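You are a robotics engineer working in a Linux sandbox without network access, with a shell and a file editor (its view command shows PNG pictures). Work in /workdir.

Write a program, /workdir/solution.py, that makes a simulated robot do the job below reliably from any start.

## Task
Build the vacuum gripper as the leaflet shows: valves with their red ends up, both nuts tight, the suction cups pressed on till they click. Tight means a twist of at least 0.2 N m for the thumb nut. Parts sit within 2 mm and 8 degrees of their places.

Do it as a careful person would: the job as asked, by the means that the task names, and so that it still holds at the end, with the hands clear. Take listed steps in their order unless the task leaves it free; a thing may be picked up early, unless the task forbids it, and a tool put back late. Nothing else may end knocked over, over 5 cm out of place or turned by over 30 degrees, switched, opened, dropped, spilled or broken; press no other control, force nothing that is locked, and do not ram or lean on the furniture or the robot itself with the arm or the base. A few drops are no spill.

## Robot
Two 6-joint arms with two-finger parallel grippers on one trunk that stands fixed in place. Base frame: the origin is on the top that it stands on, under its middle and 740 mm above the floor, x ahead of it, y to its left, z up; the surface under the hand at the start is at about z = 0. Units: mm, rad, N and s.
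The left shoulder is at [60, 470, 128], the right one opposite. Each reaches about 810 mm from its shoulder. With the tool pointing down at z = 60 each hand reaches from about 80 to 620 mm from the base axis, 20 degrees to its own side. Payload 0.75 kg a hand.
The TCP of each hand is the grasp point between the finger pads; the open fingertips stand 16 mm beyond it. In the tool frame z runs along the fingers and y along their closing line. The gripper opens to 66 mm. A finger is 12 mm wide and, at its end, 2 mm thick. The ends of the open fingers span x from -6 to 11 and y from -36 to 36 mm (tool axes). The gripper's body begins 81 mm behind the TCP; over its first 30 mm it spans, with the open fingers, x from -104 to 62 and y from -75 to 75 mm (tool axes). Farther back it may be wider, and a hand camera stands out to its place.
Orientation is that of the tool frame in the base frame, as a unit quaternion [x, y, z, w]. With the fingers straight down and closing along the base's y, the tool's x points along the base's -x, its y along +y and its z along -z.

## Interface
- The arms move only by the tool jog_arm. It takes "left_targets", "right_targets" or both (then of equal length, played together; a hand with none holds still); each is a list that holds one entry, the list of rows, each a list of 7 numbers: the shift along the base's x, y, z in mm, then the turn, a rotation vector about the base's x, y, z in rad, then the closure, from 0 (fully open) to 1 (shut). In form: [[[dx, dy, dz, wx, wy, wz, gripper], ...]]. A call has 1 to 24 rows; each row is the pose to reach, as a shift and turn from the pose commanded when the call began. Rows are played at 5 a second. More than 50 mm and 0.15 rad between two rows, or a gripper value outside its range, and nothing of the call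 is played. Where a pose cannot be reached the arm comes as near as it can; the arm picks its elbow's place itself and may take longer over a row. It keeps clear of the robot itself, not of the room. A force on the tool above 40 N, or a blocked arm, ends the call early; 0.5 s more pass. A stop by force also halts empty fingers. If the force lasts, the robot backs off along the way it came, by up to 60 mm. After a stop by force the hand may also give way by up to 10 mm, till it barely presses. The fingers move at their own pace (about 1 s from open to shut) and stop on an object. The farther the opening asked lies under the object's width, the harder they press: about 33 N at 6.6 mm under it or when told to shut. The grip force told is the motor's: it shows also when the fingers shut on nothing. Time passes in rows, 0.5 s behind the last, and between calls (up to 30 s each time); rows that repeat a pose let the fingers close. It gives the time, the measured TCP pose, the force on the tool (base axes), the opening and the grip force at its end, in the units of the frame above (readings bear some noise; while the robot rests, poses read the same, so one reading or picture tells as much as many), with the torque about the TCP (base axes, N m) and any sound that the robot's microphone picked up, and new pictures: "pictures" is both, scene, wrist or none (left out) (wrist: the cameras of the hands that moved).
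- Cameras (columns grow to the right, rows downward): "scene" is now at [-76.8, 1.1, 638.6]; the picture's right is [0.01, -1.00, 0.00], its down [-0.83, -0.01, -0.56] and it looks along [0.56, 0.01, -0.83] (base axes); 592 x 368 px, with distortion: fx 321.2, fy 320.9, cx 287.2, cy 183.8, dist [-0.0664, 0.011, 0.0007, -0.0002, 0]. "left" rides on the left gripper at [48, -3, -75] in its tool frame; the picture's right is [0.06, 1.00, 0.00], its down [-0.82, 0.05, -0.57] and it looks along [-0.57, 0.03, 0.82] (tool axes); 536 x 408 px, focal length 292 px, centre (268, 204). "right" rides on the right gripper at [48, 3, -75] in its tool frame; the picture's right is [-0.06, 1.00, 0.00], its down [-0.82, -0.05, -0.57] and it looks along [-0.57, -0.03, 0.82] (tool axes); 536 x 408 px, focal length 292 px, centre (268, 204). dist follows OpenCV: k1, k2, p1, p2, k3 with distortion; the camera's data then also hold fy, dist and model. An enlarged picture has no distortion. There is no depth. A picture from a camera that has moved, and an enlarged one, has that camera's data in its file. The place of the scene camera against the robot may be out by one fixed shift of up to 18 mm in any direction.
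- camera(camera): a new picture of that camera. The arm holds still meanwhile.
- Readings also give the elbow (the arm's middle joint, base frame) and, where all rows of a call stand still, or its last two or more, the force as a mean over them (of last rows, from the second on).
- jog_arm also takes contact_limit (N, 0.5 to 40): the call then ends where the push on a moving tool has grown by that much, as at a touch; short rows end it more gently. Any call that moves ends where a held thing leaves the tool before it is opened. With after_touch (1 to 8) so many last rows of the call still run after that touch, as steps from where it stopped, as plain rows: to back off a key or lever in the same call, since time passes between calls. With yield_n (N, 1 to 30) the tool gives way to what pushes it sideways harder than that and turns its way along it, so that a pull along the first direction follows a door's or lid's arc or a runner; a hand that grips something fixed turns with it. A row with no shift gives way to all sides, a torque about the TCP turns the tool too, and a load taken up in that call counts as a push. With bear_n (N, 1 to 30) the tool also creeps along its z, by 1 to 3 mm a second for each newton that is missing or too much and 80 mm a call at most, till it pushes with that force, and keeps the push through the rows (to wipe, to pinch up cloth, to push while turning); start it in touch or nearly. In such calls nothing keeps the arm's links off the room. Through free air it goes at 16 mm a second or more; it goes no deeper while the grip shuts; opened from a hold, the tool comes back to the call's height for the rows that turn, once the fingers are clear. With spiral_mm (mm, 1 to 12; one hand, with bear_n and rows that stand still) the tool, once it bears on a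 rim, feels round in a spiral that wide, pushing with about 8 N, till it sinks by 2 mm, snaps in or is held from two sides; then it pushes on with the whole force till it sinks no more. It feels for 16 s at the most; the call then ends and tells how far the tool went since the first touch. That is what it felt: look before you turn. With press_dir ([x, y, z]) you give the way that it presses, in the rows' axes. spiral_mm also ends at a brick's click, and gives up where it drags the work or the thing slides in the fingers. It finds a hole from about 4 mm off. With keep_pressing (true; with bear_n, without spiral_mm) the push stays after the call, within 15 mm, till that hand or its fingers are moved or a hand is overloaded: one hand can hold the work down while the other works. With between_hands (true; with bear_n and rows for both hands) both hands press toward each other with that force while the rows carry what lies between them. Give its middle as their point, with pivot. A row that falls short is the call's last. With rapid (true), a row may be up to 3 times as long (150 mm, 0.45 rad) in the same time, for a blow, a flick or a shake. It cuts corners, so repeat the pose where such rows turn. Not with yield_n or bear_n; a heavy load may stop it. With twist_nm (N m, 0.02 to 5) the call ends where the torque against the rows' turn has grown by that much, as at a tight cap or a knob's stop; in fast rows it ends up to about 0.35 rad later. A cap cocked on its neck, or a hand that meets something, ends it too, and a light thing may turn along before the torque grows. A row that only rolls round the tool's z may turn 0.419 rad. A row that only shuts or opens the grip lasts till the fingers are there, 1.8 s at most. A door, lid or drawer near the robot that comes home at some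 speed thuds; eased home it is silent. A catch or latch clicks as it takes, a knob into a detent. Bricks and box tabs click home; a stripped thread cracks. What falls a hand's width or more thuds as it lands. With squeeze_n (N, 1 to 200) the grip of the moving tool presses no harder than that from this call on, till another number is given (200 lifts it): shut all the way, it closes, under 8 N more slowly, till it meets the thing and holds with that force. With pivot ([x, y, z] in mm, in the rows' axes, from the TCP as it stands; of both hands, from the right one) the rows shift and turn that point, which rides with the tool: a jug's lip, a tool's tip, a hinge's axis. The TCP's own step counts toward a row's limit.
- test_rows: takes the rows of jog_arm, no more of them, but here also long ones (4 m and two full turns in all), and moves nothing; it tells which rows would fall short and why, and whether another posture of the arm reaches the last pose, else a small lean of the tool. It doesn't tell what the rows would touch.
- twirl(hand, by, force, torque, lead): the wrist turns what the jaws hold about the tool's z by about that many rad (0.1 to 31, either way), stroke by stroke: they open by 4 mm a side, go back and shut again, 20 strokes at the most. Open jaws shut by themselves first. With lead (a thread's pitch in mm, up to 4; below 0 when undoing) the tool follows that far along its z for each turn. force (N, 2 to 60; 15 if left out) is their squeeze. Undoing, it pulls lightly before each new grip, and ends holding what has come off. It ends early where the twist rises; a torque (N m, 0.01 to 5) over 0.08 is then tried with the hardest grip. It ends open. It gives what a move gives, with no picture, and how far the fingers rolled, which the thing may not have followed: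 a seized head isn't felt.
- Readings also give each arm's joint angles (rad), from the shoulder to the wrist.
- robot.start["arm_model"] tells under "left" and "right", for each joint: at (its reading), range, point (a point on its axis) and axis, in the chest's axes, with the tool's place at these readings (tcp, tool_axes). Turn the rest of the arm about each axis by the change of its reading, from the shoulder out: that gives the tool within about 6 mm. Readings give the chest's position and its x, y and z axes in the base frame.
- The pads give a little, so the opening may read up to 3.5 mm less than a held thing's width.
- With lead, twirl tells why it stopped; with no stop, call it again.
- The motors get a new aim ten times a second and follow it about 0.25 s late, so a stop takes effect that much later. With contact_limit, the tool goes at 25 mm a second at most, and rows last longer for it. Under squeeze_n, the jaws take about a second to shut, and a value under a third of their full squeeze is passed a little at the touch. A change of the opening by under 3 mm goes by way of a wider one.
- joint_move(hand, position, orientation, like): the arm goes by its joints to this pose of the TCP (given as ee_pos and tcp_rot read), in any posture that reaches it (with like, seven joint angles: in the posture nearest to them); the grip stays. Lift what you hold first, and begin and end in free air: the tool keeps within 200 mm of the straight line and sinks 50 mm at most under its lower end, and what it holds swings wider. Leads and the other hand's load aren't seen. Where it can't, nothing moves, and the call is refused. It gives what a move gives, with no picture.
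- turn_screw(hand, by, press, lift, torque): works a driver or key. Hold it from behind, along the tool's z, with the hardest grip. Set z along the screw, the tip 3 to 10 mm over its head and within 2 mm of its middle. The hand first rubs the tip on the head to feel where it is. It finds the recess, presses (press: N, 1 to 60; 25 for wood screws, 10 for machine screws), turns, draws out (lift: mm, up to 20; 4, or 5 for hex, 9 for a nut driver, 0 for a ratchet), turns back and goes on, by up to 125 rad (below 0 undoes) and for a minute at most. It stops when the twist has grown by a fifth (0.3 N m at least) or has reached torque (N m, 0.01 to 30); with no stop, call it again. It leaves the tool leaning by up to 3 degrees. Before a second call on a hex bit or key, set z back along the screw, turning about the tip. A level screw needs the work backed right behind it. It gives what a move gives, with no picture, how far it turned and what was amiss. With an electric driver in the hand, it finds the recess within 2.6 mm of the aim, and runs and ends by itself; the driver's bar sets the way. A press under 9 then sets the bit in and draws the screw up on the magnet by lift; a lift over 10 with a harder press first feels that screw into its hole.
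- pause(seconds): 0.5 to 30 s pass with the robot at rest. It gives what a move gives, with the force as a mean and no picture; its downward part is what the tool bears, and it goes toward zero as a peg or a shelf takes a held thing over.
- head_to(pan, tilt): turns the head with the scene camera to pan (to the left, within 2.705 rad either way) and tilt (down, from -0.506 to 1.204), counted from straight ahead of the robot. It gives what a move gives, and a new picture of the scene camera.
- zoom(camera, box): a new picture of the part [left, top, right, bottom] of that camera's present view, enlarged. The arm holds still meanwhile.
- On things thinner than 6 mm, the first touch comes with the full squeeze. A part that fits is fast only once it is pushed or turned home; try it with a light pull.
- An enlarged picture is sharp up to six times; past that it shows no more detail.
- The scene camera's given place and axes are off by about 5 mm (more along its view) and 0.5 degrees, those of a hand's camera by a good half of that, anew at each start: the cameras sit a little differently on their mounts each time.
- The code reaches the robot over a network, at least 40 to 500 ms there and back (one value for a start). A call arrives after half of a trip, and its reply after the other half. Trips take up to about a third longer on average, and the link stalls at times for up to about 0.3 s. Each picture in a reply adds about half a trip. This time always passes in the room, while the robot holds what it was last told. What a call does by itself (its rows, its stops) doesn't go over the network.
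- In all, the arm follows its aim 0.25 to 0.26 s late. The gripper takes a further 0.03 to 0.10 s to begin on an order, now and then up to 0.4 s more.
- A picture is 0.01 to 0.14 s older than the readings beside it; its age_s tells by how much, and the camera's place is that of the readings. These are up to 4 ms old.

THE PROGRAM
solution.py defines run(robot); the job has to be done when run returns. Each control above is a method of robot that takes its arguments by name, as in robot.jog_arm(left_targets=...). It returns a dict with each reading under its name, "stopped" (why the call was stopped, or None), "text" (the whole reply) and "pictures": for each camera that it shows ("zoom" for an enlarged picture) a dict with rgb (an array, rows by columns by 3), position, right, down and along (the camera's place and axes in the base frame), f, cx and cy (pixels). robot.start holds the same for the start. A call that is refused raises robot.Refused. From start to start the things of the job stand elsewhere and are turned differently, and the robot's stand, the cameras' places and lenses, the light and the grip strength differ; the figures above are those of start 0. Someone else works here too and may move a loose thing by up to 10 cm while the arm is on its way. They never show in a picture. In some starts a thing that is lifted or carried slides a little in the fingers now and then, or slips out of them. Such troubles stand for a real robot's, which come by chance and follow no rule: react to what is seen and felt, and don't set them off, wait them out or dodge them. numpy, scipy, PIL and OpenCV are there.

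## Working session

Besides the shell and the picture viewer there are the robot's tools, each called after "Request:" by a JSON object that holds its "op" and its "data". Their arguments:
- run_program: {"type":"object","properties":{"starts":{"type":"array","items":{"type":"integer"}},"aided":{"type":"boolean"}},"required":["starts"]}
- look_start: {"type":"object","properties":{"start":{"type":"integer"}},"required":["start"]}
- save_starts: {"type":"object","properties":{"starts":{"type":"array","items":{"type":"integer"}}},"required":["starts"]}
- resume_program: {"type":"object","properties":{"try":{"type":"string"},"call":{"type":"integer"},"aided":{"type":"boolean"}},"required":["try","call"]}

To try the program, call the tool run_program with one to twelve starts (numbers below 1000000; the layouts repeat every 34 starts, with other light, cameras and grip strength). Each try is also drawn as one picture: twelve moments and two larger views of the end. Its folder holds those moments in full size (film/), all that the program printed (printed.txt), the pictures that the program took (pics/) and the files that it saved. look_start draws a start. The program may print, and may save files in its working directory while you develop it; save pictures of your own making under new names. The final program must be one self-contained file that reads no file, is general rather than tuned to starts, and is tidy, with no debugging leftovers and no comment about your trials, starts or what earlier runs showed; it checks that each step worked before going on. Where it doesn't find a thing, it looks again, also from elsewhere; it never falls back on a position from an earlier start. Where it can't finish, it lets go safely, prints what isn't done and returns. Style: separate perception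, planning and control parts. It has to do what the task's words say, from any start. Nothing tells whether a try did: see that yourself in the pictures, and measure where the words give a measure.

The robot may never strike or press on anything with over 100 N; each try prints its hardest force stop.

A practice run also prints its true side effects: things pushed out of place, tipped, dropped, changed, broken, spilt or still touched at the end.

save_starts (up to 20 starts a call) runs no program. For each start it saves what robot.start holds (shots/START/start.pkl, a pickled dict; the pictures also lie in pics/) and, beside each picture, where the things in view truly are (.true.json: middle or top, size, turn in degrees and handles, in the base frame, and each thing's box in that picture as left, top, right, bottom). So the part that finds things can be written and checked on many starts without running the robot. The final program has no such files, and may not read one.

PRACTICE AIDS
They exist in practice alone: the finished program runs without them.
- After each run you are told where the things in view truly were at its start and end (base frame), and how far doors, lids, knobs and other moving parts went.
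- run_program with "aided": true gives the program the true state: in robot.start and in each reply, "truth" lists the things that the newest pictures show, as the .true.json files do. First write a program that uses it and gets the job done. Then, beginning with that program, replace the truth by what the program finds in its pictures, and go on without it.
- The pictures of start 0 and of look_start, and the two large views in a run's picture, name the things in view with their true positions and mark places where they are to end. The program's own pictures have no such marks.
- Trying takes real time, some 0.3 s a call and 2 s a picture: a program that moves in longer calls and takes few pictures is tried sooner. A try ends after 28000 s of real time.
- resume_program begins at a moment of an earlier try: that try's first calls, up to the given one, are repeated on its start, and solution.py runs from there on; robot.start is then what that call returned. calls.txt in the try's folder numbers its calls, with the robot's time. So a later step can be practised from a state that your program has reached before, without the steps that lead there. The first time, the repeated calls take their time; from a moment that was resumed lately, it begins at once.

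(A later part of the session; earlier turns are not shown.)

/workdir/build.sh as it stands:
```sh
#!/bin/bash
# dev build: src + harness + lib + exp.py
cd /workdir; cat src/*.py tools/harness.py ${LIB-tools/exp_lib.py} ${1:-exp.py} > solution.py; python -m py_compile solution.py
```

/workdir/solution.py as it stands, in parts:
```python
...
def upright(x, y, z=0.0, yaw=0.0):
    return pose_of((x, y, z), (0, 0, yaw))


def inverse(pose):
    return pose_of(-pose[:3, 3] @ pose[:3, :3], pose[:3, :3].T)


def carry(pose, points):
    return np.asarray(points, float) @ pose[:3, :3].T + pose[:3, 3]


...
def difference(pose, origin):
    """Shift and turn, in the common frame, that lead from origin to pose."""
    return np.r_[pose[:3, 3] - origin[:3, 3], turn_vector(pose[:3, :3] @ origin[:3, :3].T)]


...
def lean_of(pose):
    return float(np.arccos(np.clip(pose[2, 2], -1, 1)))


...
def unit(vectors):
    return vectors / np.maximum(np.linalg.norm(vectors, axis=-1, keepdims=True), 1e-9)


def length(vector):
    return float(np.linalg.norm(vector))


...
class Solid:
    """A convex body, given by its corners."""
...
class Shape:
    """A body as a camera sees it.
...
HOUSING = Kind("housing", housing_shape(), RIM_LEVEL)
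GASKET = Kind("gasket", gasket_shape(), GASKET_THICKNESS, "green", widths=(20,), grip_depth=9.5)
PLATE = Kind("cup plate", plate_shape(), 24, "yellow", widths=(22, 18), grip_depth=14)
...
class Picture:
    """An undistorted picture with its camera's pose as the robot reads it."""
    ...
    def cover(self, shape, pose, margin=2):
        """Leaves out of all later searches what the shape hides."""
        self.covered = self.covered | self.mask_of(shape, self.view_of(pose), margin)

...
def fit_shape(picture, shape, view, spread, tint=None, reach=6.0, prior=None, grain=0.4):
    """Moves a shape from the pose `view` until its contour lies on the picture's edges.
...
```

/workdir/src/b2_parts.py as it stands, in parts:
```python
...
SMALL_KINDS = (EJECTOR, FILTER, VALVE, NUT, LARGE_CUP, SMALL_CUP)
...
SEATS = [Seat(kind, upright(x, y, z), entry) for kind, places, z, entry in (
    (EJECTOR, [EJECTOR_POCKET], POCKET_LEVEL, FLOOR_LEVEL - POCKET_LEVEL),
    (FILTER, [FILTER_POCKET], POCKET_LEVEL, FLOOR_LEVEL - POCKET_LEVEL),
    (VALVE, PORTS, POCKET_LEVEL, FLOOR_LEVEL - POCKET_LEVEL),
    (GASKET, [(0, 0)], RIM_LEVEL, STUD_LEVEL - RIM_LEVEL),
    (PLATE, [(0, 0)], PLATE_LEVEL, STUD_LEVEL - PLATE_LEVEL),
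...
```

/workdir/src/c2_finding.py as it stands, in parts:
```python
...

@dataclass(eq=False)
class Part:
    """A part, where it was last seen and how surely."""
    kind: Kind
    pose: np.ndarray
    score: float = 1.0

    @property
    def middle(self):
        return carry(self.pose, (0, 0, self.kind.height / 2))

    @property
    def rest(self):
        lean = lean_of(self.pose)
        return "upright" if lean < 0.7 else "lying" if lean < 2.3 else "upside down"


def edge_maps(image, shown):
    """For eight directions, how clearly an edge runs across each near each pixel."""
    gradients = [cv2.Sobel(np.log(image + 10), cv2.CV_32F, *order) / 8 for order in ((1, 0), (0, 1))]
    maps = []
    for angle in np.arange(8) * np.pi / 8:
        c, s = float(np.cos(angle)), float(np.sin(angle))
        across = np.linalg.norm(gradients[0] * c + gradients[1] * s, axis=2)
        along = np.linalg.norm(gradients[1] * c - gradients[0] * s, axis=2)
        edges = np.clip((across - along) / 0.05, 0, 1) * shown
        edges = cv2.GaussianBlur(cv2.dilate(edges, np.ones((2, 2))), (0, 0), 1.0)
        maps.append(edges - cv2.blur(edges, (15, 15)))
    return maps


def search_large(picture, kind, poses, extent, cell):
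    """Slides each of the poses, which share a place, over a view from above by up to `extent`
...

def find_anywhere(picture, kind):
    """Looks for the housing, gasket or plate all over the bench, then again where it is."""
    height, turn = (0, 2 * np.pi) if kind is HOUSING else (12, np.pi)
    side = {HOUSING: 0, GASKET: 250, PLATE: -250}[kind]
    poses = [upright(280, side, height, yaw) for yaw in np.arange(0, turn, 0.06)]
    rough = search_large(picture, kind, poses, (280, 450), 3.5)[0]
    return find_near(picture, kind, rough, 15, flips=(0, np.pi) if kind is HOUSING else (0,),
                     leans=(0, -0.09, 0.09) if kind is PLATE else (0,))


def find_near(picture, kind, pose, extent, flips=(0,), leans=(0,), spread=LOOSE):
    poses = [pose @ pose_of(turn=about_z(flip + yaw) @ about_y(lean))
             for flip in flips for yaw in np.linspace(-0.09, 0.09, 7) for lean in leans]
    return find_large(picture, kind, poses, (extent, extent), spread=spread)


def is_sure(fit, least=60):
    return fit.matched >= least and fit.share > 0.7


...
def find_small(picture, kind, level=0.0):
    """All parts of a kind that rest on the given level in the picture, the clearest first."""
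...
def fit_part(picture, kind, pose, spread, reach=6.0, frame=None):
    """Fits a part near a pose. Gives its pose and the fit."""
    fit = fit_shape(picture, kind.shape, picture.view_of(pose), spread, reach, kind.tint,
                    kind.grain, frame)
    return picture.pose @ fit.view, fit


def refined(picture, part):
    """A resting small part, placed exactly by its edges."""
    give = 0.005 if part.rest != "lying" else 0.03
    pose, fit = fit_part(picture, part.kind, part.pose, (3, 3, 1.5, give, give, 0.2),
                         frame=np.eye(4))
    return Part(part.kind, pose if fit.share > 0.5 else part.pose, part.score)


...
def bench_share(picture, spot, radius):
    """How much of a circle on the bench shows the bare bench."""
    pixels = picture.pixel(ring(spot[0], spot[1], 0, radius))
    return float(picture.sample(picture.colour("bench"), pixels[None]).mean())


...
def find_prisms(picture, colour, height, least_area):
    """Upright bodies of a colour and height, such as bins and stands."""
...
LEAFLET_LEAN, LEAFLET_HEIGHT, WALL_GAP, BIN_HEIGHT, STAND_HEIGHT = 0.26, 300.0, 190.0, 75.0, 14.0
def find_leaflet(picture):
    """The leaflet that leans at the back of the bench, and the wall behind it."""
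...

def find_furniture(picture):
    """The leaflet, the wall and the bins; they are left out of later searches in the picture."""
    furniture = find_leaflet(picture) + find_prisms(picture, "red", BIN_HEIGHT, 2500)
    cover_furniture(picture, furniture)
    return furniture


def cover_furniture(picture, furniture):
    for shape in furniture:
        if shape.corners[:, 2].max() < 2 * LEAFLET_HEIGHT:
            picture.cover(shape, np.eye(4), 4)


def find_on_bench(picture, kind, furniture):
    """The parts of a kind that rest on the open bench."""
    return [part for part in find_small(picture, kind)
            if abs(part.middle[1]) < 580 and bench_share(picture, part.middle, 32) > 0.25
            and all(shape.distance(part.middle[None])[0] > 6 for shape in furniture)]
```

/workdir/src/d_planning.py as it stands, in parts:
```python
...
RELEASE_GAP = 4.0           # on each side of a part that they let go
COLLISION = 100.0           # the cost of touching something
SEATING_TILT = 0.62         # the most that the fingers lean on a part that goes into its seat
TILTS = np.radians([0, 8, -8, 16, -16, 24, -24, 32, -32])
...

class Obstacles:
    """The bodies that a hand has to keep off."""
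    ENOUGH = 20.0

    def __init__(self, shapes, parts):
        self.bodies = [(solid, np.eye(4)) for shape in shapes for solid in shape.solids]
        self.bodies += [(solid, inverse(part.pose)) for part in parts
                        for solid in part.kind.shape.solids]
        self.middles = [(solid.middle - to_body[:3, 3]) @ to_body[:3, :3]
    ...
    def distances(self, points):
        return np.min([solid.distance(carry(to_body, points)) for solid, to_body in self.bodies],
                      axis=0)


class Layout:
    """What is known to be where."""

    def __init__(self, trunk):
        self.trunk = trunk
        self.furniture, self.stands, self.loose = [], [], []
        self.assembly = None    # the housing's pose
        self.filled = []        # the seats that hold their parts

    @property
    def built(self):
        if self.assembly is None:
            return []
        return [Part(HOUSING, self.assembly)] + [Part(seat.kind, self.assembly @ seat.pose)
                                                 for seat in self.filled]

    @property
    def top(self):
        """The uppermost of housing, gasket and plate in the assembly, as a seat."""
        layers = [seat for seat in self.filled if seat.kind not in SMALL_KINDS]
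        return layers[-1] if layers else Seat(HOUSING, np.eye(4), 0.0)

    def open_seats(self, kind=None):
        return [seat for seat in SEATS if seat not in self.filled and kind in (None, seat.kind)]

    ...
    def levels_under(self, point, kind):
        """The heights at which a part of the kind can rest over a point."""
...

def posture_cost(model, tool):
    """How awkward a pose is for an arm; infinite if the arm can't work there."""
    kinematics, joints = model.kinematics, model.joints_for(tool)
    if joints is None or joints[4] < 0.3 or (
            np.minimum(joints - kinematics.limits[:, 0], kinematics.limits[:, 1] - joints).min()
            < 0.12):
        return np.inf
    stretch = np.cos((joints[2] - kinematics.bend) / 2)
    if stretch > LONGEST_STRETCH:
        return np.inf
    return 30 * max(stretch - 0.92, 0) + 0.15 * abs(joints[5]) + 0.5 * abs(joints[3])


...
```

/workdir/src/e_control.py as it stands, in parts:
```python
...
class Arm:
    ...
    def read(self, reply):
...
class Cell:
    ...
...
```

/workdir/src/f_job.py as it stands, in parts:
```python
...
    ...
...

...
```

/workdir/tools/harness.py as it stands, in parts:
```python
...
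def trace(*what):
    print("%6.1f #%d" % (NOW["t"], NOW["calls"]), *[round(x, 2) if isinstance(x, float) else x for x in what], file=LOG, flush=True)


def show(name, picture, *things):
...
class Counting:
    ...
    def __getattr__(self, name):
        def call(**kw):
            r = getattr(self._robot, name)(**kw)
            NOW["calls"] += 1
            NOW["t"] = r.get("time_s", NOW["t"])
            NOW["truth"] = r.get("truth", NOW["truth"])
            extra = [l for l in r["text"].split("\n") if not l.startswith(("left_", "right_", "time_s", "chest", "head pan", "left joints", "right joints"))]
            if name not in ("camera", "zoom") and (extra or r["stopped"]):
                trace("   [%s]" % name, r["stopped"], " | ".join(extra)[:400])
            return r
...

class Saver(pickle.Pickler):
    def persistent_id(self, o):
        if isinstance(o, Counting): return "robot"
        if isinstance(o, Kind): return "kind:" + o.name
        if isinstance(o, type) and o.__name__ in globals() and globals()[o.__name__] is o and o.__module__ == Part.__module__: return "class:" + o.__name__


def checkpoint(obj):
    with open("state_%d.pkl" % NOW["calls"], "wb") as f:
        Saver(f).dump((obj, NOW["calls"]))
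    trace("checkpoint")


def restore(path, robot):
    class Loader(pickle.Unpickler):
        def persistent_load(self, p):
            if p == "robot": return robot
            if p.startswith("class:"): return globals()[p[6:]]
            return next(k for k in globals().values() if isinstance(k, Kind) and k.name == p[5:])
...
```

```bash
        reply = self.robot.jog_arm(**{f"{self.name}_targets": [targets]}, **options)
        self.read(reply)
        self.command = pose_of(self.command[:3, 3] + rows[-1][:3],
                               pose_of(turn=rows[-1][3:])[:3, :3] @ self.command[:3, :3])
        if reply["stopped"]:
            self.command, self.slack = self.kinematics.forward(self.joints), np.zeros(6)
        return reply["stopped"]

    def follow(self, path):
        """Goes along a list of joint readings."""
        aim = self._aim(self.joints, self.slack)
        self.command, self.parked = self.kinematics.forward(aim), False
        aims, joints, slack = [], self.joints, self.slack
        for point in path:
            slack = np.clip(slack + (point - joints) / 0.001, -1, 1)
            goal = self._aim(point, slack)
            step = difference(self.kinematics.forward(goal), self.kinematics.forward(aim))
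            count = int(max(length(step[:3]) / 46, length(step[3:]) / 0.125)) + 1
            aims += list(np.linspace(aim, goal, count + 1)[1:])
            aim, joints = goal, point
        for batch in np.array_split(aims, -(-len(aims) // self.MOST_ROWS)):
            stopped = self.jog([difference(self.kinematics.forward(aim), self.command)
                                for aim in batch])
            if stopped:
                raise Setback(f"the {self.name} arm was stopped: {stopped}")
        sag, play = self._sag_and_play(self.joints)
        self.slack = np.clip(0.5 * slack + 0.5 * (aim - sag - self.joints) / play, -1, 1)

    def move(self, goal, step=15.0):
        """Goes straight to a pose of the tool, by `step` mm a row."""
        self.follow(straight_path(self.model, self.tool, goal, step))

    def rise(self, height, step=15.0):
        self.move(shifted(self.tool, height * UP), step)

    def height_over(self, goal):
        return self.tool[2, 3] - goal[2, 3]

    def settle(self, goal, sideways=0.7, upward=1.5):
        """Corrects the tool's pose until it is near enough to the goal."""
        for _ in range(5):
            miss = difference(self.tool, goal)
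            if length(miss[:2]) < sideways and abs(miss[2]) < upward and length(miss[3:]) < 0.008:
                break
            self.move(goal, 8.0)

    def lower(self, goal, step, lowest, pushes):
        """Goes down over a pose in short moves, until it is `lowest` above it, something clicks
        or so many moves in a row have only pushed on something. Gives the height that is left."""
        self.clicked, stalled, opening = False, 0, self.opening
        height = self.height_over(goal)
        while height > lowest and stalled < pushes and not self.clicked and (
                abs(self.opening - opening) < 1.5):
            aim = max(height - step, lowest - 1.5)
            self.move(shifted(goal, aim * UP), step)
            stalled = stalled + 1 if self.height_over(goal) > (height + aim) / 2 else 0
            height = self.height_over(goal)
            trace("     lower", difference(self.tool, goal)[:3], self.reply[self.name + "_ft_force"], self.opening, stalled)
        return height

    def roll(self, angle, place, **options):
        """Rolls the hand fast about its own axis while it makes for a place. That shakes the
        joints free of their friction. Tells why it was stopped."""
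        shift = self._resting_command() + place - self.tool[:3, 3] - self.command[:3, 3]
        count = int(abs(angle) / 0.4) + 1
        row = np.r_[shift, angle * self.command[:3, 2]]
        stopped = self.jog([row * k / count for k in range(1, count + 1)], **options)
        self.slack = np.zeros(6)
        if self.closure < 1 and not stopped:
            self.command[:3, 3] = self._resting_command()
        return stopped

    def _resting_command(self):
        return self.kinematics.forward(self._aim(self.joints, 0))[:3, 3]

    def set_opening(self, opening):
        """The fingers go to this opening with the next move."""
        self.closure = float(np.clip(1 - opening / FULL_OPENING, 0, 1))

    def open_to(self, opening):
        self.set_opening(opening)
        self.jog([np.zeros(6)])

    def grip(self, force, width):
        """Shuts the fingers. Tells whether they have met something of the given width."""
        self.closure = 1.0
        self.jog([np.zeros(6)], squeeze_n=float(force))
        return -4.5 < self.opening - width < 2.0

    def look(self):
        """A picture of the hand's camera, with the fingers left out."""
        picture = Picture(self.robot.camera(camera=self.name)["pictures"][self.name])
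        picture.pose = self.model.camera(self.joints)
        picture.cover(Shape(whole_fingers(self.opening + 1)), self.tool,
                      22 if self.model.fingers_at is None else 4)
        return picture

    def hide_in(self, picture):
        """Leaves the arm out of a picture of another camera."""
        picture.cover(Shape(bulk=(*whole_fingers(self.opening), *HAND_BODY)), self.tool, 8)
        _, _, points = self.kinematics.links(self.joints)
        cube = block(0, 0, 80, 80, -40, 40)
        picture.cover(Shape(bulk=[np.r_[cube + points[k], cube + points[k + 1]] for k in (1, 2)]),
                      np.eye(4))


class Cell:
    """Takes the arms about the bench, and keeps the layout up to date with the cameras."""
    PARKING = 245.0, 0.2, 280.0     # of each hand: distance from its shoulder, bearing, height
    HEAD_POSES = (0.0, 1.0), (0.25, 0.95), (-0.25, 0.95)
    CALIBRATION_VIEWS = ((0, 0.45, 130), (-1.5, 0.1, 110), (0, 0, 90), (1.5, 0, 90),
                         (0.7, -0.3, 110))      # yaw, tilt and distance from the housing

    def __init__(self, robot):
        self.robot = robot
        self.arms = {name: Arm(robot, name) for name in ("left", "right")}
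        self.models = {name: arm.model for name, arm in self.arms.items()}
        self.layout = Layout(trunk_shape([arm.kinematics.shoulder for arm in self.arms.values()]))
        self.head_poses = list(self.HEAD_POSES)
        self.scene = None
        self.scene_correction = None
        self.mistaken = []      # sightings that a close look has not borne out

    # ---- moving about

    def travel(self, arm, goal):
        """Takes a hand to a pose, over everything in between, with the other one out of the way."""
        for other in self.arms.values():
            if other is not arm:
                self.park(other)
        change = difference(goal, arm.tool)
        if length(change[:2]) < 12 and length(change[3:]) < 0.15:
            arm.move(goal)
        else:
            self._cross(arm, goal)

    def park(self, arm):
        if not arm.parked:
            distance, bearing, height = self.PARKING
            x, y, _ = arm.kinematics.shoulder
            bearing *= -np.sign(y)
            self._cross(arm, tool_down((x + distance * np.cos(bearing),
                                        y + distance * np.sin(bearing), height), bearing))
            arm.parked = True

    def _cross(self, arm, goal):
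        points, step = hand_points(max(arm.opening, FULL_OPENING * (1 - arm.closure))), 40.0
        if arm.load:
            kind = arm.load.part.kind
            corners = kind.shape.corners[ConvexHull(kind.shape.corners).vertices]
            points = np.r_[points, carry(arm.load.held, surface_points(corners, 12.0))]
            step = 40.0 if kind in SMALL_KINDS else 25.0
        arm.follow(plan_route(arm.model, arm.joints, goal, points, self.layout.obstacles(), step))

    def view_of(self, point, height):
        """A hand camera's picture of a point from above; None if no hand gets there."""
        name, pose = plan_view(self.models, self.layout, point, height)
        if name is None:
            return None
        self.arms[name].set_opening(FULL_OPENING)
        self.travel(self.arms[name], pose)
        return self.arms[name].look()

    # ---- the scene camera

    def _zoom(self, box):
        box = np.clip(box, 0, np.tile(self.scene.size, 2))
        return Picture(self.robot.zoom(camera="scene", box=box.tolist())["pictures"]["zoom"])

    def _placed(self, picture):
        if self.scene_correction is not None:
            picture.pose = self.scene_correction @ picture.read_pose
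        for arm in self.arms.values():
            arm.hide_in(picture)
        return picture

    def overview(self):
        """An enlarged picture of the whole bench, with the arms out of the way."""
        for arm in self.arms.values():
            self.park(arm)
        size = np.tile(self.scene.size, 2)
        return self._placed(stitched([self._zoom(size * (x, y, x + 0.44, y + 0.44))
                                      for x in (0.07, 0.47) for y in (0.13, 0.52)]))

    def close_up(self):
        """An enlarged picture of the assembly."""
        pixels = self.scene.pixel(carry(self.layout.assembly, block(0, 0, 270, 150, 0, 70)))
        return self._placed(self._zoom(np.r_[pixels.min(axis=0), pixels.max(axis=0)]))

    # ---- getting started

    def calibrate(self):
        """Shows the housing to all cameras, to learn where the hands and the cameras truly are.
        Gives an overview."""
        layout = self.layout
        pan, tilt = self.head_poses[0]
        self.head_poses.append(self.head_poses.pop(0))
        self.scene = Picture(self.robot.head_to(pan=pan, tilt=tilt)["pictures"]["scene"])
        picture = self.overview()
        first = find_anywhere(picture, HOUSING, 0.0)
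        if not is_sure(first):
            raise Setback("the housing isn't in view")
        layout.assembly = levelled(picture.pose @ first.view)
        layout.furniture = find_furniture(picture)
        self._calibrate_arms()
        picture = self.overview()
        pose = upright(*(picture.pose @ first.view)[:3, 3], yaw_of(layout.assembly))
        _, fit = fit_part(picture, HOUSING, pose, (12, 12, 12, 0.009, 0.009, 0.009), 8)
        trace("scene", difference(fit.view, first.view) * [1, 1, 1, 57, 57, 57], fit.matched, fit.visible)
        if not is_sure(fit) or length(difference(fit.view, first.view)[:2]) > 4:
            raise Setback("the housing has been moved")
        self.scene_correction = layout.assembly @ inverse(fit.view) @ inverse(picture.read_pose)
        for view in (picture, self.scene):
            view.pose = self.scene_correction @ view.read_pose
        return picture

    def _calibrate_arms(self):
        layout, shots = self.layout, []
        middle = carry(layout.assembly, (0, 0, RIM_LEVEL))
        for arm in self.arms.values():
            outward = middle - arm.kinematics.shoulder
            for yaw, tilt, distance in self.CALIBRATION_VIEWS:
                pose = tool_down(middle, np.arctan2(outward[1], outward[0]) + yaw, tilt)
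                self.travel(arm, pose @ pose_of((0, 0, -distance)))
                shots.append((arm, arm.joints, arm.look()))
        for extent in (60, 15):
            sightings = []
            for arm, joints, picture in shots:
                picture.pose = arm.model.camera(joints)
                fit = find_near(picture, HOUSING, layout.assembly, extent)
                if is_sure(fit, 150):
                    sightings.append((arm.model, joints, fit))
            layout.assembly = calibrate(list(self.models.values()), sightings, layout.assembly)
        for arm in self.arms.values():
            spots = [find_fingers(picture, arm.model, FULL_OPENING)
                     for owner, _, picture in shots if owner is arm]
            spots = [spot for spot in spots if spot is not None]
            if not spots or sum(model is arm.model for model, _, _ in sightings) < 4:
                raise Setback(f"the {arm.name} hand's camera doesn't see clearly")
            arm.model.fingers_at = np.median(spots, axis=0)
            trace("errors", len(sightings), arm.model.errors * arm.model.LIKELY * np.r_[[57] * 6, [1e3] * 4, 1, 1, 1, [57] * 3], arm.model.finger_shift)

    # ---- finding things

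    def survey(self):
        """Takes stock of the bench with the scene camera."""
        layout = self.layout
        picture = self.calibrate() if self.scene_correction is None else self.overview()
        self._find_assembly(picture)
        carried = [arm.load.part.kind for arm in self.arms.values() if arm.load]
        wanted = {kind: len(layout.open_seats(kind)) - carried.count(kind)
                  for kind in (GASKET, PLATE, *SMALL_KINDS)}
        layout.furniture, layout.loose = find_furniture(copy.copy(picture)), []
        for kind, count in wanted.items():
            found = find_parts(picture, kind, layout) if count else []
            if len(found) < count and kind in SMALL_KINDS:
                found = find_parts(picture, kind, layout, raised=True)
            layout.loose += [part for part in found if not any(
                part.is_near(other) and part.score < 0.75 for other in self.mistaken)][:count]
        layout.stands = find_prisms(without(picture, layout), "wood", STAND_HEIGHT, 1500)
        trace("survey", " ".join("%s%s%d" % (p.kind.name[:3], "" if p.rest == "upright" else "(" + p.rest + ")", 100 * p.score) for p in layout.loose), len(layout.stands), len(layout.furniture))
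        show("survey", picture, *[(p.kind.shape, picture.view_of(p.pose)) for p in layout.loose + layout.built])

    def _find_assembly(self, picture):
        layout, top = self.layout, self.layout.top
        picture = without(picture, layout, only_seated=True)
        fit = find_near(picture, top.kind, layout.assembly @ top.pose, 15)
        if not is_sure(fit):
            fit = find_anywhere(picture, top.kind, top.pose[2, 3])
        if not is_sure(fit):
            raise Setback("the assembly isn't in view")
        pose = levelled(picture.pose @ fit.view)
        if top.kind is not HOUSING and abs(wrap(yaw_of(pose) - yaw_of(layout.assembly))) > np.pi / 2:
            pose = pose @ upright(0, 0, 0, np.pi)
        layout.assembly = pose

    def locate_assembly(self, picture, point):
        """Brings the assembly's pose up to date. Gives how far the picture shows a point on it
        to be from where it was expected."""
        layout, top = self.layout, self.layout.top
        picture = without(picture, layout, only_seated=True)
        expected = layout.assembly @ top.pose
        pose, fit = fit_part(picture, top.kind, expected, (2, 2, 2, 0.008, 0.008, 0.012), 9)
        if fit.share < 0.8:
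            other = find_near(picture, top.kind, expected, 15, spread=(4, 4, 2, 0.008, 0.008, 0.03))
            if other.matched > fit.matched:
                pose, fit = picture.pose @ other.view, other
        shift = carry(pose @ inverse(expected), point) - point
        trace("   assembly", shift, round(57 * wrap(yaw_of(pose) - yaw_of(expected)), 2), fit.matched, fit.visible)
        show("assembly", picture, (top.kind.shape, fit.view))
        if fit.share < 0.55:
            raise Setback("the assembly isn't where it was")
        turn = turn_about(point, wrap(yaw_of(pose) - yaw_of(expected)) * UP)
        layout.assembly = shifted(turn @ layout.assembly, shift * (1, 1, 0))
        return shift

    def inspect(self, part, picture):
        """Brings the pose of a loose part up to date from a hand camera's picture."""
        layout = self.layout
        layout.loose.remove(part)
        found = picture and find_again(picture, part, layout)
        if not found:
            self.mistaken.append(part)
            raise Setback(f"a {part.kind.name} isn't where it was seen")
        layout.loose.append(found)
        return found

    def search(self, kind, near):
        """Looks for a kind of part with the hands' cameras, outward from a point."""
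        spots = [np.array((x, y)) for x in (130, 320, 500) for y in (-400, -200, 0, 200, 400)]
        spots.sort(key=lambda spot: length(spot - near[:2]))
        for spot in [near, self.layout.assembly[:3, 3]] + spots:
            picture = self.view_of(spot, 150.0)
            found = find_parts(picture, kind, self.layout, raised=True) if picture else []
            found = [part for part in found if part.score > 0.55
                     and not any(part.is_near(other) and part.score < 0.75 for other in self.mistaken)]
            if found:
                self.layout.loose.append(found[0])
                return
        raise Setback(f"a {kind.name} is nowhere to be seen")
E
cat > src/f_job.py <<'E'


class Assembler:
    """Carries out the leaflet's steps, and picks up the thread again after a setback."""
    MOST_SETBACKS = 8       # for one seat
    MOST_ACTIONS = 45       # for one seat
    MOST_TRIES = 5          # to seat a part in one hold
    TIGHT = 0.3             # N m, beyond the wrist's friction
    NUT_OPENING = NUT.widths[0] + 11

    def __init__(self, robot):
        self.robot = robot
        self.cell = Cell(robot)
        self.layout = self.cell.layout
        self.in_doubt = True        # whether the layout has to be surveyed anew
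        self.slack_nuts = []        # the arm and the seat of each nut that isn't tight yet
        self.last_seen = None       # where a part was when it was last at hand

    def run(self):
        progress, actions, setbacks = 0, 0, 0
        while self.undone() and actions < self.MOST_ACTIONS and setbacks < self.MOST_SETBACKS:
            try:
                self.act()
            except (Setback, self.robot.Refused) as trouble:
                print(f"Setback: {trouble}")
                trace("SETBACK", trouble, [(t["name"], t["centre"], t["tilt"]) for t in NOW["truth"] or [] if t["tilt"] > 10])
                self.in_doubt, setbacks = True, setbacks + 1
            actions += 1
            if len(self.layout.filled) > progress:
                progress, actions, setbacks = len(self.layout.filled), 0, 0
            checkpoint(self)
        self.leave()
        print("Not done: " + ", ".join(self.undone()) if self.undone() else "The gripper is built.")

    def undone(self):
        return (["tightening a nut"] * len(self.slack_nuts)
                + [seat.kind.name for seat in self.layout.open_seats()])

    def act(self):
        """Does the next thing that is due."""
        for arm in self.cell.arms.values():
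            self.check_grip(arm)
        carrier = next((arm for arm in self.cell.arms.values() if arm.load), None)
        if self.in_doubt:
            self.cell.survey()
            self.in_doubt = False
        elif carrier:
            self.deliver(carrier)
        elif self.slack_nuts:
            self.screw_down(*self.slack_nuts[0])
        else:
            self.fetch(self.layout.open_seats()[0].kind)

    def leave(self):
        """Puts down what is still in a hand, and takes the hands away."""
        for arm in self.cell.arms.values():
            for _ in range(4):
                try:
                    self.check_grip(arm)
                    if arm.load:
                        arm.load.seat = None
                        self.deliver(arm)
                    else:
                        self.cell.park(arm)
                except (Setback, self.robot.Refused) as trouble:
                    print(f"Setback: {trouble}")

    def check_grip(self, arm):
        """Notices a part that has left the fingers or shifted in them, and opens empty fingers."""
        load = arm.load
        if load and arm.opening < 2.5:
            print(f"Setback: a {load.part.kind.name} has slipped out of the {arm.name} hand")
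            trace("LOST", load.part.kind.name, arm.tool[:3, 3])
            arm.load, self.last_seen, self.in_doubt = None, arm.tool[:3, 3], True
        elif load and abs(arm.opening - load.opening) > 2.0:
            load.seat = None
        if arm.load is None and arm.closure == 1:
            arm.open_to(arm.opening + 12)

    # ---- taking a part

    def fetch(self, kind):
        """Goes for a part of a kind. If it isn't as it was last seen, that is only noted."""
        cell, layout = self.cell, self.layout
        parts = [part for part in layout.loose if part.kind is kind]
        if not parts:
            return cell.search(kind, layout.assembly[:3, 3] if self.last_seen is None
                               else self.last_seen)
        for part in parts:
            if kind in SMALL_KINDS and part.is_astray and not part.seen_closely:
                self.last_seen = part.middle
                return cell.inspect(part, cell.view_of(part.middle, part.middle[2] + 65))
        plan = plan_next_pickup(cell.models, layout, kind)
        arm, self.last_seen = cell.arms[plan.arm], plan.part.middle
        trace("FETCH", kind.name, plan.arm, "tilt %.0f" % np.degrees(plan.hold.tilt), plan.hold.width, plan.part.rest, plan.part.middle.round(), "seat", plan.seat.pose[:2, 3])
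        arm.set_opening(FULL_OPENING)
        cell.travel(arm, shifted(plan.source @ plan.hold.tool, HOVER * UP))
        part = cell.inspect(plan.part, arm.look())
        source = min(like_poses(kind, part.pose),
                     key=lambda pose: length(difference(pose, plan.source)[3:]))
        change = difference(source, plan.source)
        trace("   seen", change * [1, 1, 1, 57, 57, 57], part.rest, part.score)
        if length(change[:3]) < 8 and length(change[3:]) < 0.25:
            self.take(arm, part, source, plan.hold, plan.seat)

    def take(self, arm, part, source, hold, seat):
        kind, goal = part.kind, source @ hold.tool
        arm.set_opening(hold.width + 2 * FINGER_GAP)
        arm.move(shifted(goal, 20 * UP))
        arm.settle(shifted(goal, 20 * UP), 1.5, 4.0)
        arm.move(goal, 8.0)
        arm.settle(goal, 1.0 if kind is NUT else 1.5, 1.2)
        x, _, z, _, turn, _ = difference(inverse(arm.tool) @ goal, np.eye(4))
        if arm.height_over(goal) > 4 or not arm.grip(kind.squeeze, hold.width):
            raise Setback(f"the fingers don't get hold of a {kind.name}")
        trace("   gripped", arm.opening, np.array([x, z, turn * 57]))
        self.layout.loose.remove(part)
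        held = pose_of((x, 0, z), (0, turn, 0)) @ inverse(hold.tool)
        arm.load = Load(part, seat, held, hold.width, arm.opening)
        if kind not in SMALL_KINDS:
            arm.rise(30, 8.0)
            self.cell.locate_assembly(self.cell.close_up(), self.layout.assembly[:3, 3])

    # ---- putting it in its place

    def deliver(self, arm):
        """Takes the part in a hand to its seat or, if the hold won't do for that, to the bench.
        If the pictures there call for more than a small correction, that is only noted."""
        cell, layout, load = self.cell, self.layout, arm.load
        kind = load.part.kind
        load.tries += 1
        seat, target = plan_placing(cell.models, arm.name, layout, load.part, load.hold,
                                    load.seat if load.tries <= self.MOST_TRIES else None,
                                    arm.joints[5])
        planned = target @ inverse(load.held)
        trace("DELIVER", kind.name, "seat" if seat else "bench", target[:3, 3].round(), "lean %.0f" % np.degrees(lean_of(target)), "tool %.0f" % (180 - np.degrees(lean_of(planned))), load.tries)
        cell.travel(arm, shifted(planned, (seat.entry + 13 if seat else 25) * UP))
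        picture = arm.look()
        held = find_held(picture, kind, arm.tool, load.held)
        load.held = load.held if held is None else held
        if arm.opening < 2.5:
            return
        if seat and kind in SMALL_KINDS:
            picture.cover(kind.shape, arm.tool @ load.held, 4)
            target = shifted(target, cell.locate_assembly(picture, target[:3, 3]))
        goal = target @ inverse(load.held)
        change = difference(goal, planned)
        if load.tries < 2 * self.MOST_TRIES and (length(change[:3]) > 5 or length(change[3:]) > 0.07):
            return
        if seat is None:
            self.put_down(arm, goal, target)
        elif kind is NUT:
            self.start_nut(arm, goal, seat)
        elif kind in (LARGE_CUP, SMALL_CUP):
            self.press_on(arm, goal, seat)
        elif kind in SMALL_KINDS:
            self.insert(arm, goal, seat)
        else:
            self.lay_on(arm, target, seat)

    def let_go(self, arm):
        load, arm.load = arm.load, None
        self.last_seen = arm.tool[:3, 3]
        arm.open_to(max(load.width, arm.opening) + 2 * RELEASE_GAP)
        arm.rise(HOVER)

    def put_down(self, arm, goal, target):
        kind = arm.load.part.kind
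        arm.settle(shifted(goal, 12 * UP), 2.0, 3.0)
        arm.lower(goal, 5.0, 0.0, 2)
        self.let_go(arm)
        self.layout.loose.append(Part(kind, target))

    def insert(self, arm, goal, seat):
        """Lowers a cartridge or a valve into its pocket."""
        arm.settle(shifted(goal, (seat.entry + 4) * UP))
        if arm.lower(goal, 4.0, 0.8, 2) < seat.entry / 2:
            self.let_go(arm)
            self.confirm(arm, seat)

    def press_on(self, arm, goal, seat):
        """Presses a cup onto its nipple until it clicks."""
        arm.settle(shifted(goal, (seat.entry + 4) * UP))
        arm.lower(goal, 3.0, -5.0, 3)
        if arm.clicked:
            self.let_go(arm)
            self.confirm(arm, seat)

    def lay_on(self, arm, target, seat):
        """Lays the gasket or the plate over the studs, by the scene camera."""
        load = arm.load
        for _ in range(2):
            arm.settle(shifted(target @ inverse(load.held), (seat.entry + 5) * UP))
            pose = find_layer(self.cell.close_up(), seat.kind, arm.tool @ load.held)
            if pose is None:
                raise Setback(f"the {seat.kind.name} isn't to be seen over the housing")
            load.held = inverse(arm.tool) @ pose
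        goal = target @ inverse(load.held)
        arm.settle(shifted(goal, (seat.entry + 4) * UP))
        if arm.lower(goal, 5.0, 0.8, 2) < seat.entry / 2:
            self.let_go(arm)
            self.confirm(arm, seat)

    def confirm(self, arm, seat):
        """Counts a seat as filled once a picture shows its part in it."""
        pose = self.layout.assembly @ seat.pose
        if seat.kind in SMALL_KINDS:
            seated = shows_seated(arm.look(), seat, self.layout) or shows_seated(
                self.cell.view_of(pose[:3, 3], pose[2, 3] + 90), seat, self.layout)
        else:
            seated = shows_seated(self.cell.close_up(), seat, self.layout)
        trace("   seated", seated, truth_near(Part(seat.kind, pose)))
        if not seated:
            raise Setback(f"a {seat.kind.name} isn't in its place")
        self.layout.filled.append(seat)

    # ---- the nuts

    def stroke_at(self, arm, seat):
        stroke = plan_stroke(arm.model, nut_grip(self.layout, seat), self.layout.obstacles())
        if stroke is None:
            raise Setback("there is no room to turn a nut")
        return stroke

    def start_nut(self, arm, goal, seat):
        """Sets a nut on its stud and gives it its first turn under a light push."""
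        stroke = self.stroke_at(arm, seat)
        arm.settle(shifted(goal, (seat.entry + 4) * UP))
        arm.move(shifted(goal, (seat.entry - 1.5) * UP), 3.0)
        trace("   nut set", difference(arm.tool, goal)[:3], arm.reply[arm.name + "_ft_force"], stroke.first, stroke.last)
        arm.load = None
        self.slack_nuts.append((arm, seat))
        arm.roll(stroke.last - arm.joints[5], goal[:3, 3] + (seat.entry - 4) * UP)
        arm.open_to(self.NUT_OPENING)

    def screw_down(self, arm, seat):
        """Runs a nut down in fast strokes with a light grip, then pulls it tight."""
        if length(arm.tool[:3, 3] - nut_grip(self.layout, seat)) > 12:
            arm.set_opening(self.NUT_OPENING)
            self.cell.travel(arm, shifted(self.stroke_at(arm, seat).tool, HOVER * UP))
            self.cell.locate_assembly(arm.look(), nut_grip(self.layout, seat))
            arm.settle(self.stroke_at(arm, seat).tool, 1.5)
        stroke, centre = self.stroke_at(arm, seat), nut_grip(self.layout, seat)
        friction, turned = [0.05], 0.0
        while turned < 65:
            arm.roll(stroke.first - arm.joints[5], centre)
            trace("   back", arm.tool[:3, 3] - centre, "lean %.1f" % (180 - np.degrees(lean_of(arm.tool))))
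            if not arm.grip(15, NUT.widths[0]):
                break
            stopped = arm.roll(stroke.last - arm.joints[5], centre - 2 * UP, twist_nm=0.12)
            turned += arm.joints[5] - stroke.first
            twist = arm.twist
            trace("   forth", arm.tool[:3, 3] - centre, "lean %.1f" % (180 - np.degrees(lean_of(arm.tool))), "turned %.1f twist %.2f" % (turned, twist), arm.reply[arm.name + "_ft_force"], arm.opening)
            arm.open_to(self.NUT_OPENING)
            if not stopped and twist < np.median(friction) + 0.12:
                friction.append(twist)
            elif self.pull_tight(arm, stroke, float(np.median(friction))):
                self.slack_nuts.pop(0)
                arm.rise(HOVER)
                return self.confirm(arm, seat)
            else:
                turned += 2.0
        self.slack_nuts.pop(0)
        raise Setback("a nut hasn't gone down its stud")

    def pull_tight(self, arm, stroke, friction):
        """Turns a nut in small steps with the hardest grip. Tells whether it has become tight."""
        start = max(stroke.first, min(arm.joints[5], stroke.last - 1.6))
        arm.settle(stroke.tool @ upright(0, 0, 0, start - stroke.first), 1.2)
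        arm.grip(200, NUT.widths[0])
        twists, tight = [0.0], False
        while not tight and arm.joints[5] < stroke.last and (len(twists) < 9 or max(twists) > 0.08):
            if arm.jog([np.r_[0, 0, 0, 0.07 * arm.command[:3, 2]]]):
                break
            twists.append(arm.twist - friction)
            held = np.minimum(twists[1:], twists[:-1])
            slips = held.argmax() < len(held) - 4
            tight = held.max() > self.TIGHT - (0.07 if slips else 0.02)
        trace("   tighten", np.array(twists), friction, tight)
        arm.open_to(self.NUT_OPENING)
        return tight


def run(robot):
    Assembler(robot).run()
E
```

```text
(no output)
```

```bash
cd /workdir && python - <<'E'
d=open('src/d_planning.py').read()
i=d.index("class Obstacles:"); j=d.index("def posture_cost")
world=d[i:j].rstrip()+"\n"
d=d[:i]+d[j:]
d=d.replace("COLLISION = 100.0           # the cost of touching something\n","")
open('src/d_planning.py','w').write(d)
c=open('src/c2_finding.py').read()
i=c.index("@dataclass(eq=False)\nclass Part:"); j=c.index("def edge_maps")
c=c[:i]+c[j:]
part='''

@dataclass(eq=False)
class Part:
    """A part, where it was last seen and how surely."""
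    kind: Kind
    pose: np.ndarray
    score: float = 1.0
    seen_closely: bool = False

    @property
    def middle(self):
        return carry(self.pose, (0, 0, self.kind.height / 2))

    @property
    def rest(self):
        lean = lean_of(self.pose)
        return "upright" if lean < 0.7 else "lying" if lean < 2.3 else "upside down"

    @property
    def is_astray(self):
        """Whether it does anything but stand on the bench."""
        return self.rest != "upright" or self.pose[2, 3] > 5

    def is_near(self, other):
        return self.kind is other.kind and length((self.middle - other.middle)[:2]) < 12


COLLISION = 100.0   # the cost of touching something


'''
world=world.replace('''    def open_seats(self''','''    @property
    def exposed(self):
        """The small parts that show on top of the assembly."""
        seats = itertools.takewhile(lambda seat: seat.kind in SMALL_KINDS, reversed(self.filled))
        return [Part(seat.kind, self.assembly @ seat.pose) for seat in seats]

    def open_seats(self''')
open('src/b3_layout.py','w').write(part+world)
c=c.replace('''def find_anywhere(picture, kind):
    """Looks for the housing, gasket or plate all over the bench, then again where it is."""
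    height, turn = (0, 2 * np.pi) if kind is HOUSING else (12, np.pi)
    side = {HOUSING: 0, GASKET: 250, PLATE: -250}[kind]
    poses = [upright(280, side, height, yaw) for yaw in np.arange(0, turn, 0.06)]
    rough = search_large(picture, kind, poses, (280, 450), 3.5)[0]
''','''def find_anywhere(picture, kind, level):
    """Looks for the housing, gasket or plate all over the bench, then again where it is."""
    turn = 2 * np.pi if kind is HOUSING else np.pi
    poses = [upright(280, 0, level, yaw) for yaw in np.arange(0, turn, 0.06)]
    rough = search_large(picture, kind, poses, (280, 520), 3.5)[0]
''')
c=c.replace('''    give = 0.005 if part.rest != "lying" else 0.03
    pose, fit = fit_part(picture, part.kind, part.pose, (3, 3, 1.5, give, give, 0.2),
                         frame=np.eye(4))
    return Part(part.kind, pose if fit.share > 0.5 else part.pose, part.score)
''','''    rise, give = (2.5, 0.03) if part.is_astray else (1.5, 0.005)
    spin = 0.01 if part.kind.is_round and part.rest != "lying" else 0.2
    pose, fit = fit_part(picture, part.kind, part.pose, (3, 3, rise, give, give, spin),
                         frame=np.eye(4))
    show("sight " + part.kind.name, picture, (part.kind.shape, fit.view))
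    trace("   refined", (pose - part.pose)[:3, 3], fit.matched, fit.visible)
    return Part(part.kind, pose if fit.share > 0.5 else part.pose, fit.share, seen_closely=True)
''')
i=c.index("def find_furniture(picture)")
c=c[:i]+'''def find_furniture(picture):
    """The leaflet, the wall and the bins."""
    return find_leaflet(picture) + find_prisms(picture, "red", BIN_HEIGHT, 2500)


def without(picture, parts, shapes=()):
    """The picture with parts and other shapes left out."""
    picture = copy.copy(picture)
    for part in parts:
        picture.cover(part.kind.shape, part.pose, 3)
    for shape in shapes:
        picture.cover(shape, np.eye(4), 8)
    return picture


PLATE_KNOBS = Shape(bulk=[solid.corners for solid in PLATE.shape.outlined])
RAISED_LEVELS = (7.0, 15.0, 22.0, 31.0, 39.0, 47.0)


def find_parts(picture, kind, layout, raised=False):
    """The loose parts of a kind that the layout doesn't know yet, the clearest first.
    If `raised`, small ones may also rest on the assembly or on something else."""
    if kind not in SMALL_KINDS:
        fit = find_anywhere(picture, kind, STAND_HEIGHT)
        return [Part(kind, picture.pose @ fit.view, fit.share)] if is_sure(fit) else []
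    large = [part for part in layout.built + layout.loose if part.kind not in SMALL_KINDS]
    low = [shape for shape in layout.furniture if shape.corners[:, 2].max() <= LEAFLET_HEIGHT]
    picture.shades
    picture = without(picture, layout.exposed, low + [layout.trunk])
    room = Obstacles(layout.furniture + [layout.trunk], [])
    found = [part for part in find_small(without(picture, large), kind)
             if abs(part.middle[1]) < 580 and bench_share(picture, part.middle, 32) > 0.25
             and room.distances(part.middle[None])[0] > 6]
    if raised:
        for part in large:
            if part.kind is PLATE:
                picture.cover(PLATE_KNOBS, part.pose, 3)
        for level in (0.0,) + RAISED_LEVELS:
            found += [part for part in find_small(picture, kind, level)
                      if abs(np.subtract(layout.levels_under(part.middle, kind), level)).min() < 4.5
                      and (level > 0 or Obstacles([], large).distances(part.middle[None])[0] < 30)]
    distinct = []
    for part in sorted(found, key=lambda part: -part.score):
        apart = [length(np.cross(other.middle - part.middle, unit(part.middle - picture.pose[:3, 3])))
                 for other in distinct]
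        if min(apart, default=np.inf) > 11 and not any(map(part.is_near, layout.loose)):
            distinct.append(part)
    return distinct


def find_again(picture, part, layout):
    """A loose part as a hand's camera shows it, at or near its last place; None if it's gone."""
    kind = part.kind
    if kind not in SMALL_KINDS:
        fit = find_near(picture, kind, part.pose, 20)
        show("sight " + kind.name, picture, (kind.shape, fit.view))
        trace("   refined", fit.matched, fit.visible)
        return Part(kind, picture.pose @ fit.view, fit.share, True) if is_sure(fit) else None
    if part.seen_closely and part.is_astray:
        found = refined(picture, part)
        if found.score > 0.7:
            return found
    for raised, reach in ((part.is_astray, 15), (True, 130)):
        found = [other for other in find_parts(picture, kind, layout, raised)
                 if length((other.middle - part.middle)[:2]) < reach and other.score > 0.5]
        if found:
            return refined(picture, min(found, key=lambda other: length(other.middle - part.middle)))
    show("missing " + kind.name, picture, (kind.shape, picture.view_of(part.pose)))
    return None


def find_layer(picture, kind, pose):
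    """The gasket or the plate near a pose, in the scene camera's picture; None if unclear."""
    found, fit = fit_part(picture, kind, pose, (3, 3, 1.5, 0.01, 0.01, 0.02), 7)
    trace("   layer", difference(found, pose) * [1, 1, 1, 57, 57, 57], fit.matched, fit.visible)
    show("layer", picture, (kind.shape, fit.view))
    return found if fit.share > 0.6 else None


def shows_seated(picture, seat, layout):
    """Whether the picture shows a part in its seat."""
    if picture is None:
        return False
    kind, pose = seat.kind, layout.assembly @ seat.pose
    shape = copy.copy(kind.shape)
    if kind in SMALL_KINDS:
        around = layout.exposed + [Part(layout.top.kind, layout.assembly @ layout.top.pose)]
        shape.solids = shape.solids + [
            Solid(carry(inverse(pose) @ part.pose, solid.corners))
            for part in around for solid in part.kind.shape.solids
            if part.kind is not PLATE or solid not in PLATE.shape.outlined]
    fit = fit_shape(picture, shape, picture.view_of(pose), (2, 2, 2, 0.02, 0.02, 0.02), 7,
                    kind.tint, kind.grain)
    found = picture.pose @ fit.view
    miss = difference(found, pose)
    trace("   in seat", miss * [1, 1, 1, 57, 57, 57], fit.matched, fit.visible)
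    show("seated " + kind.name, picture, (shape, fit.view))
    return (fit.share > 0.55 and fit.matched > 15 and length(miss[:2]) < 4 and abs(miss[2]) < 3.5
            and length(miss[3:5]) < (0.1 if kind in SMALL_KINDS else 0.03))
'''
open('src/c2_finding.py','w').write(c)
e=open('src/e_control.py').read()
e=e.replace('without(picture, layout, only_seated=True)','without(picture, layout.exposed)')
e=e.replace('find_furniture(copy.copy(picture))','find_furniture(picture)')
e=e.replace('''        layout.stands = find_prisms(without(picture, layout), "wood", STAND_HEIGHT, 1500)''','''        layout.stands = find_prisms(without(picture, layout.built + layout.loose, layout.furniture),
                                    "wood", STAND_HEIGHT, 1500)''')
open('src/e_control.py','w').write(e)
h=open('tools/harness.py').read()
h=h.replace('''if not l.startswith(("left_",''','''if not l.startswith(("stops so far", "left_",''')
h=h.replace('''class Saver(pickle.Pickler):''','''Picture.__getstate__ = lambda s: {k: v for k, v in s.__dict__.items() if k not in ("rgb", "smooth", "shades", "covered")}
Picture.__copy__ = lambda s: (lambda p: (p.__dict__.update(s.__dict__), p)[1])(Picture.__new__(Picture))


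class Saver(pickle.Pickler):''')
h=h.replace('''        if isinstance(o, Kind): return "kind:" + o.name
''','''        if isinstance(o, Kind): return "kind:" + o.name
        if isinstance(o, Seat) and o in SEATS: return "seat:%d" % SEATS.index(o)
''').replace('''            if p.startswith("class:")''','''            if p.startswith("seat:"): return SEATS[int(p[5:])]
            if p.startswith("class:")''').replace('''    trace("checkpoint")\n''','')
open('tools/harness.py','w').write(h)
E
cat > exp.py <<'E'


def run(robot):
    job = Assembler(Counting(robot))
    job.run()
    trace("END", job.undone(), "cpu", time.process_time())
E
sed -i 's|${LIB-tools/exp_lib.py} ||' build.sh; ./build.sh; python -m pyflakes solution.py 2>&1 | head; df -h /workdir | tail -1; grep -n "picture.shades" src/c2*
```

```text
python3.13: No module named pyflakes
/dev/vda        252G  1.9G   80G   3% /
332:    picture.shades
```

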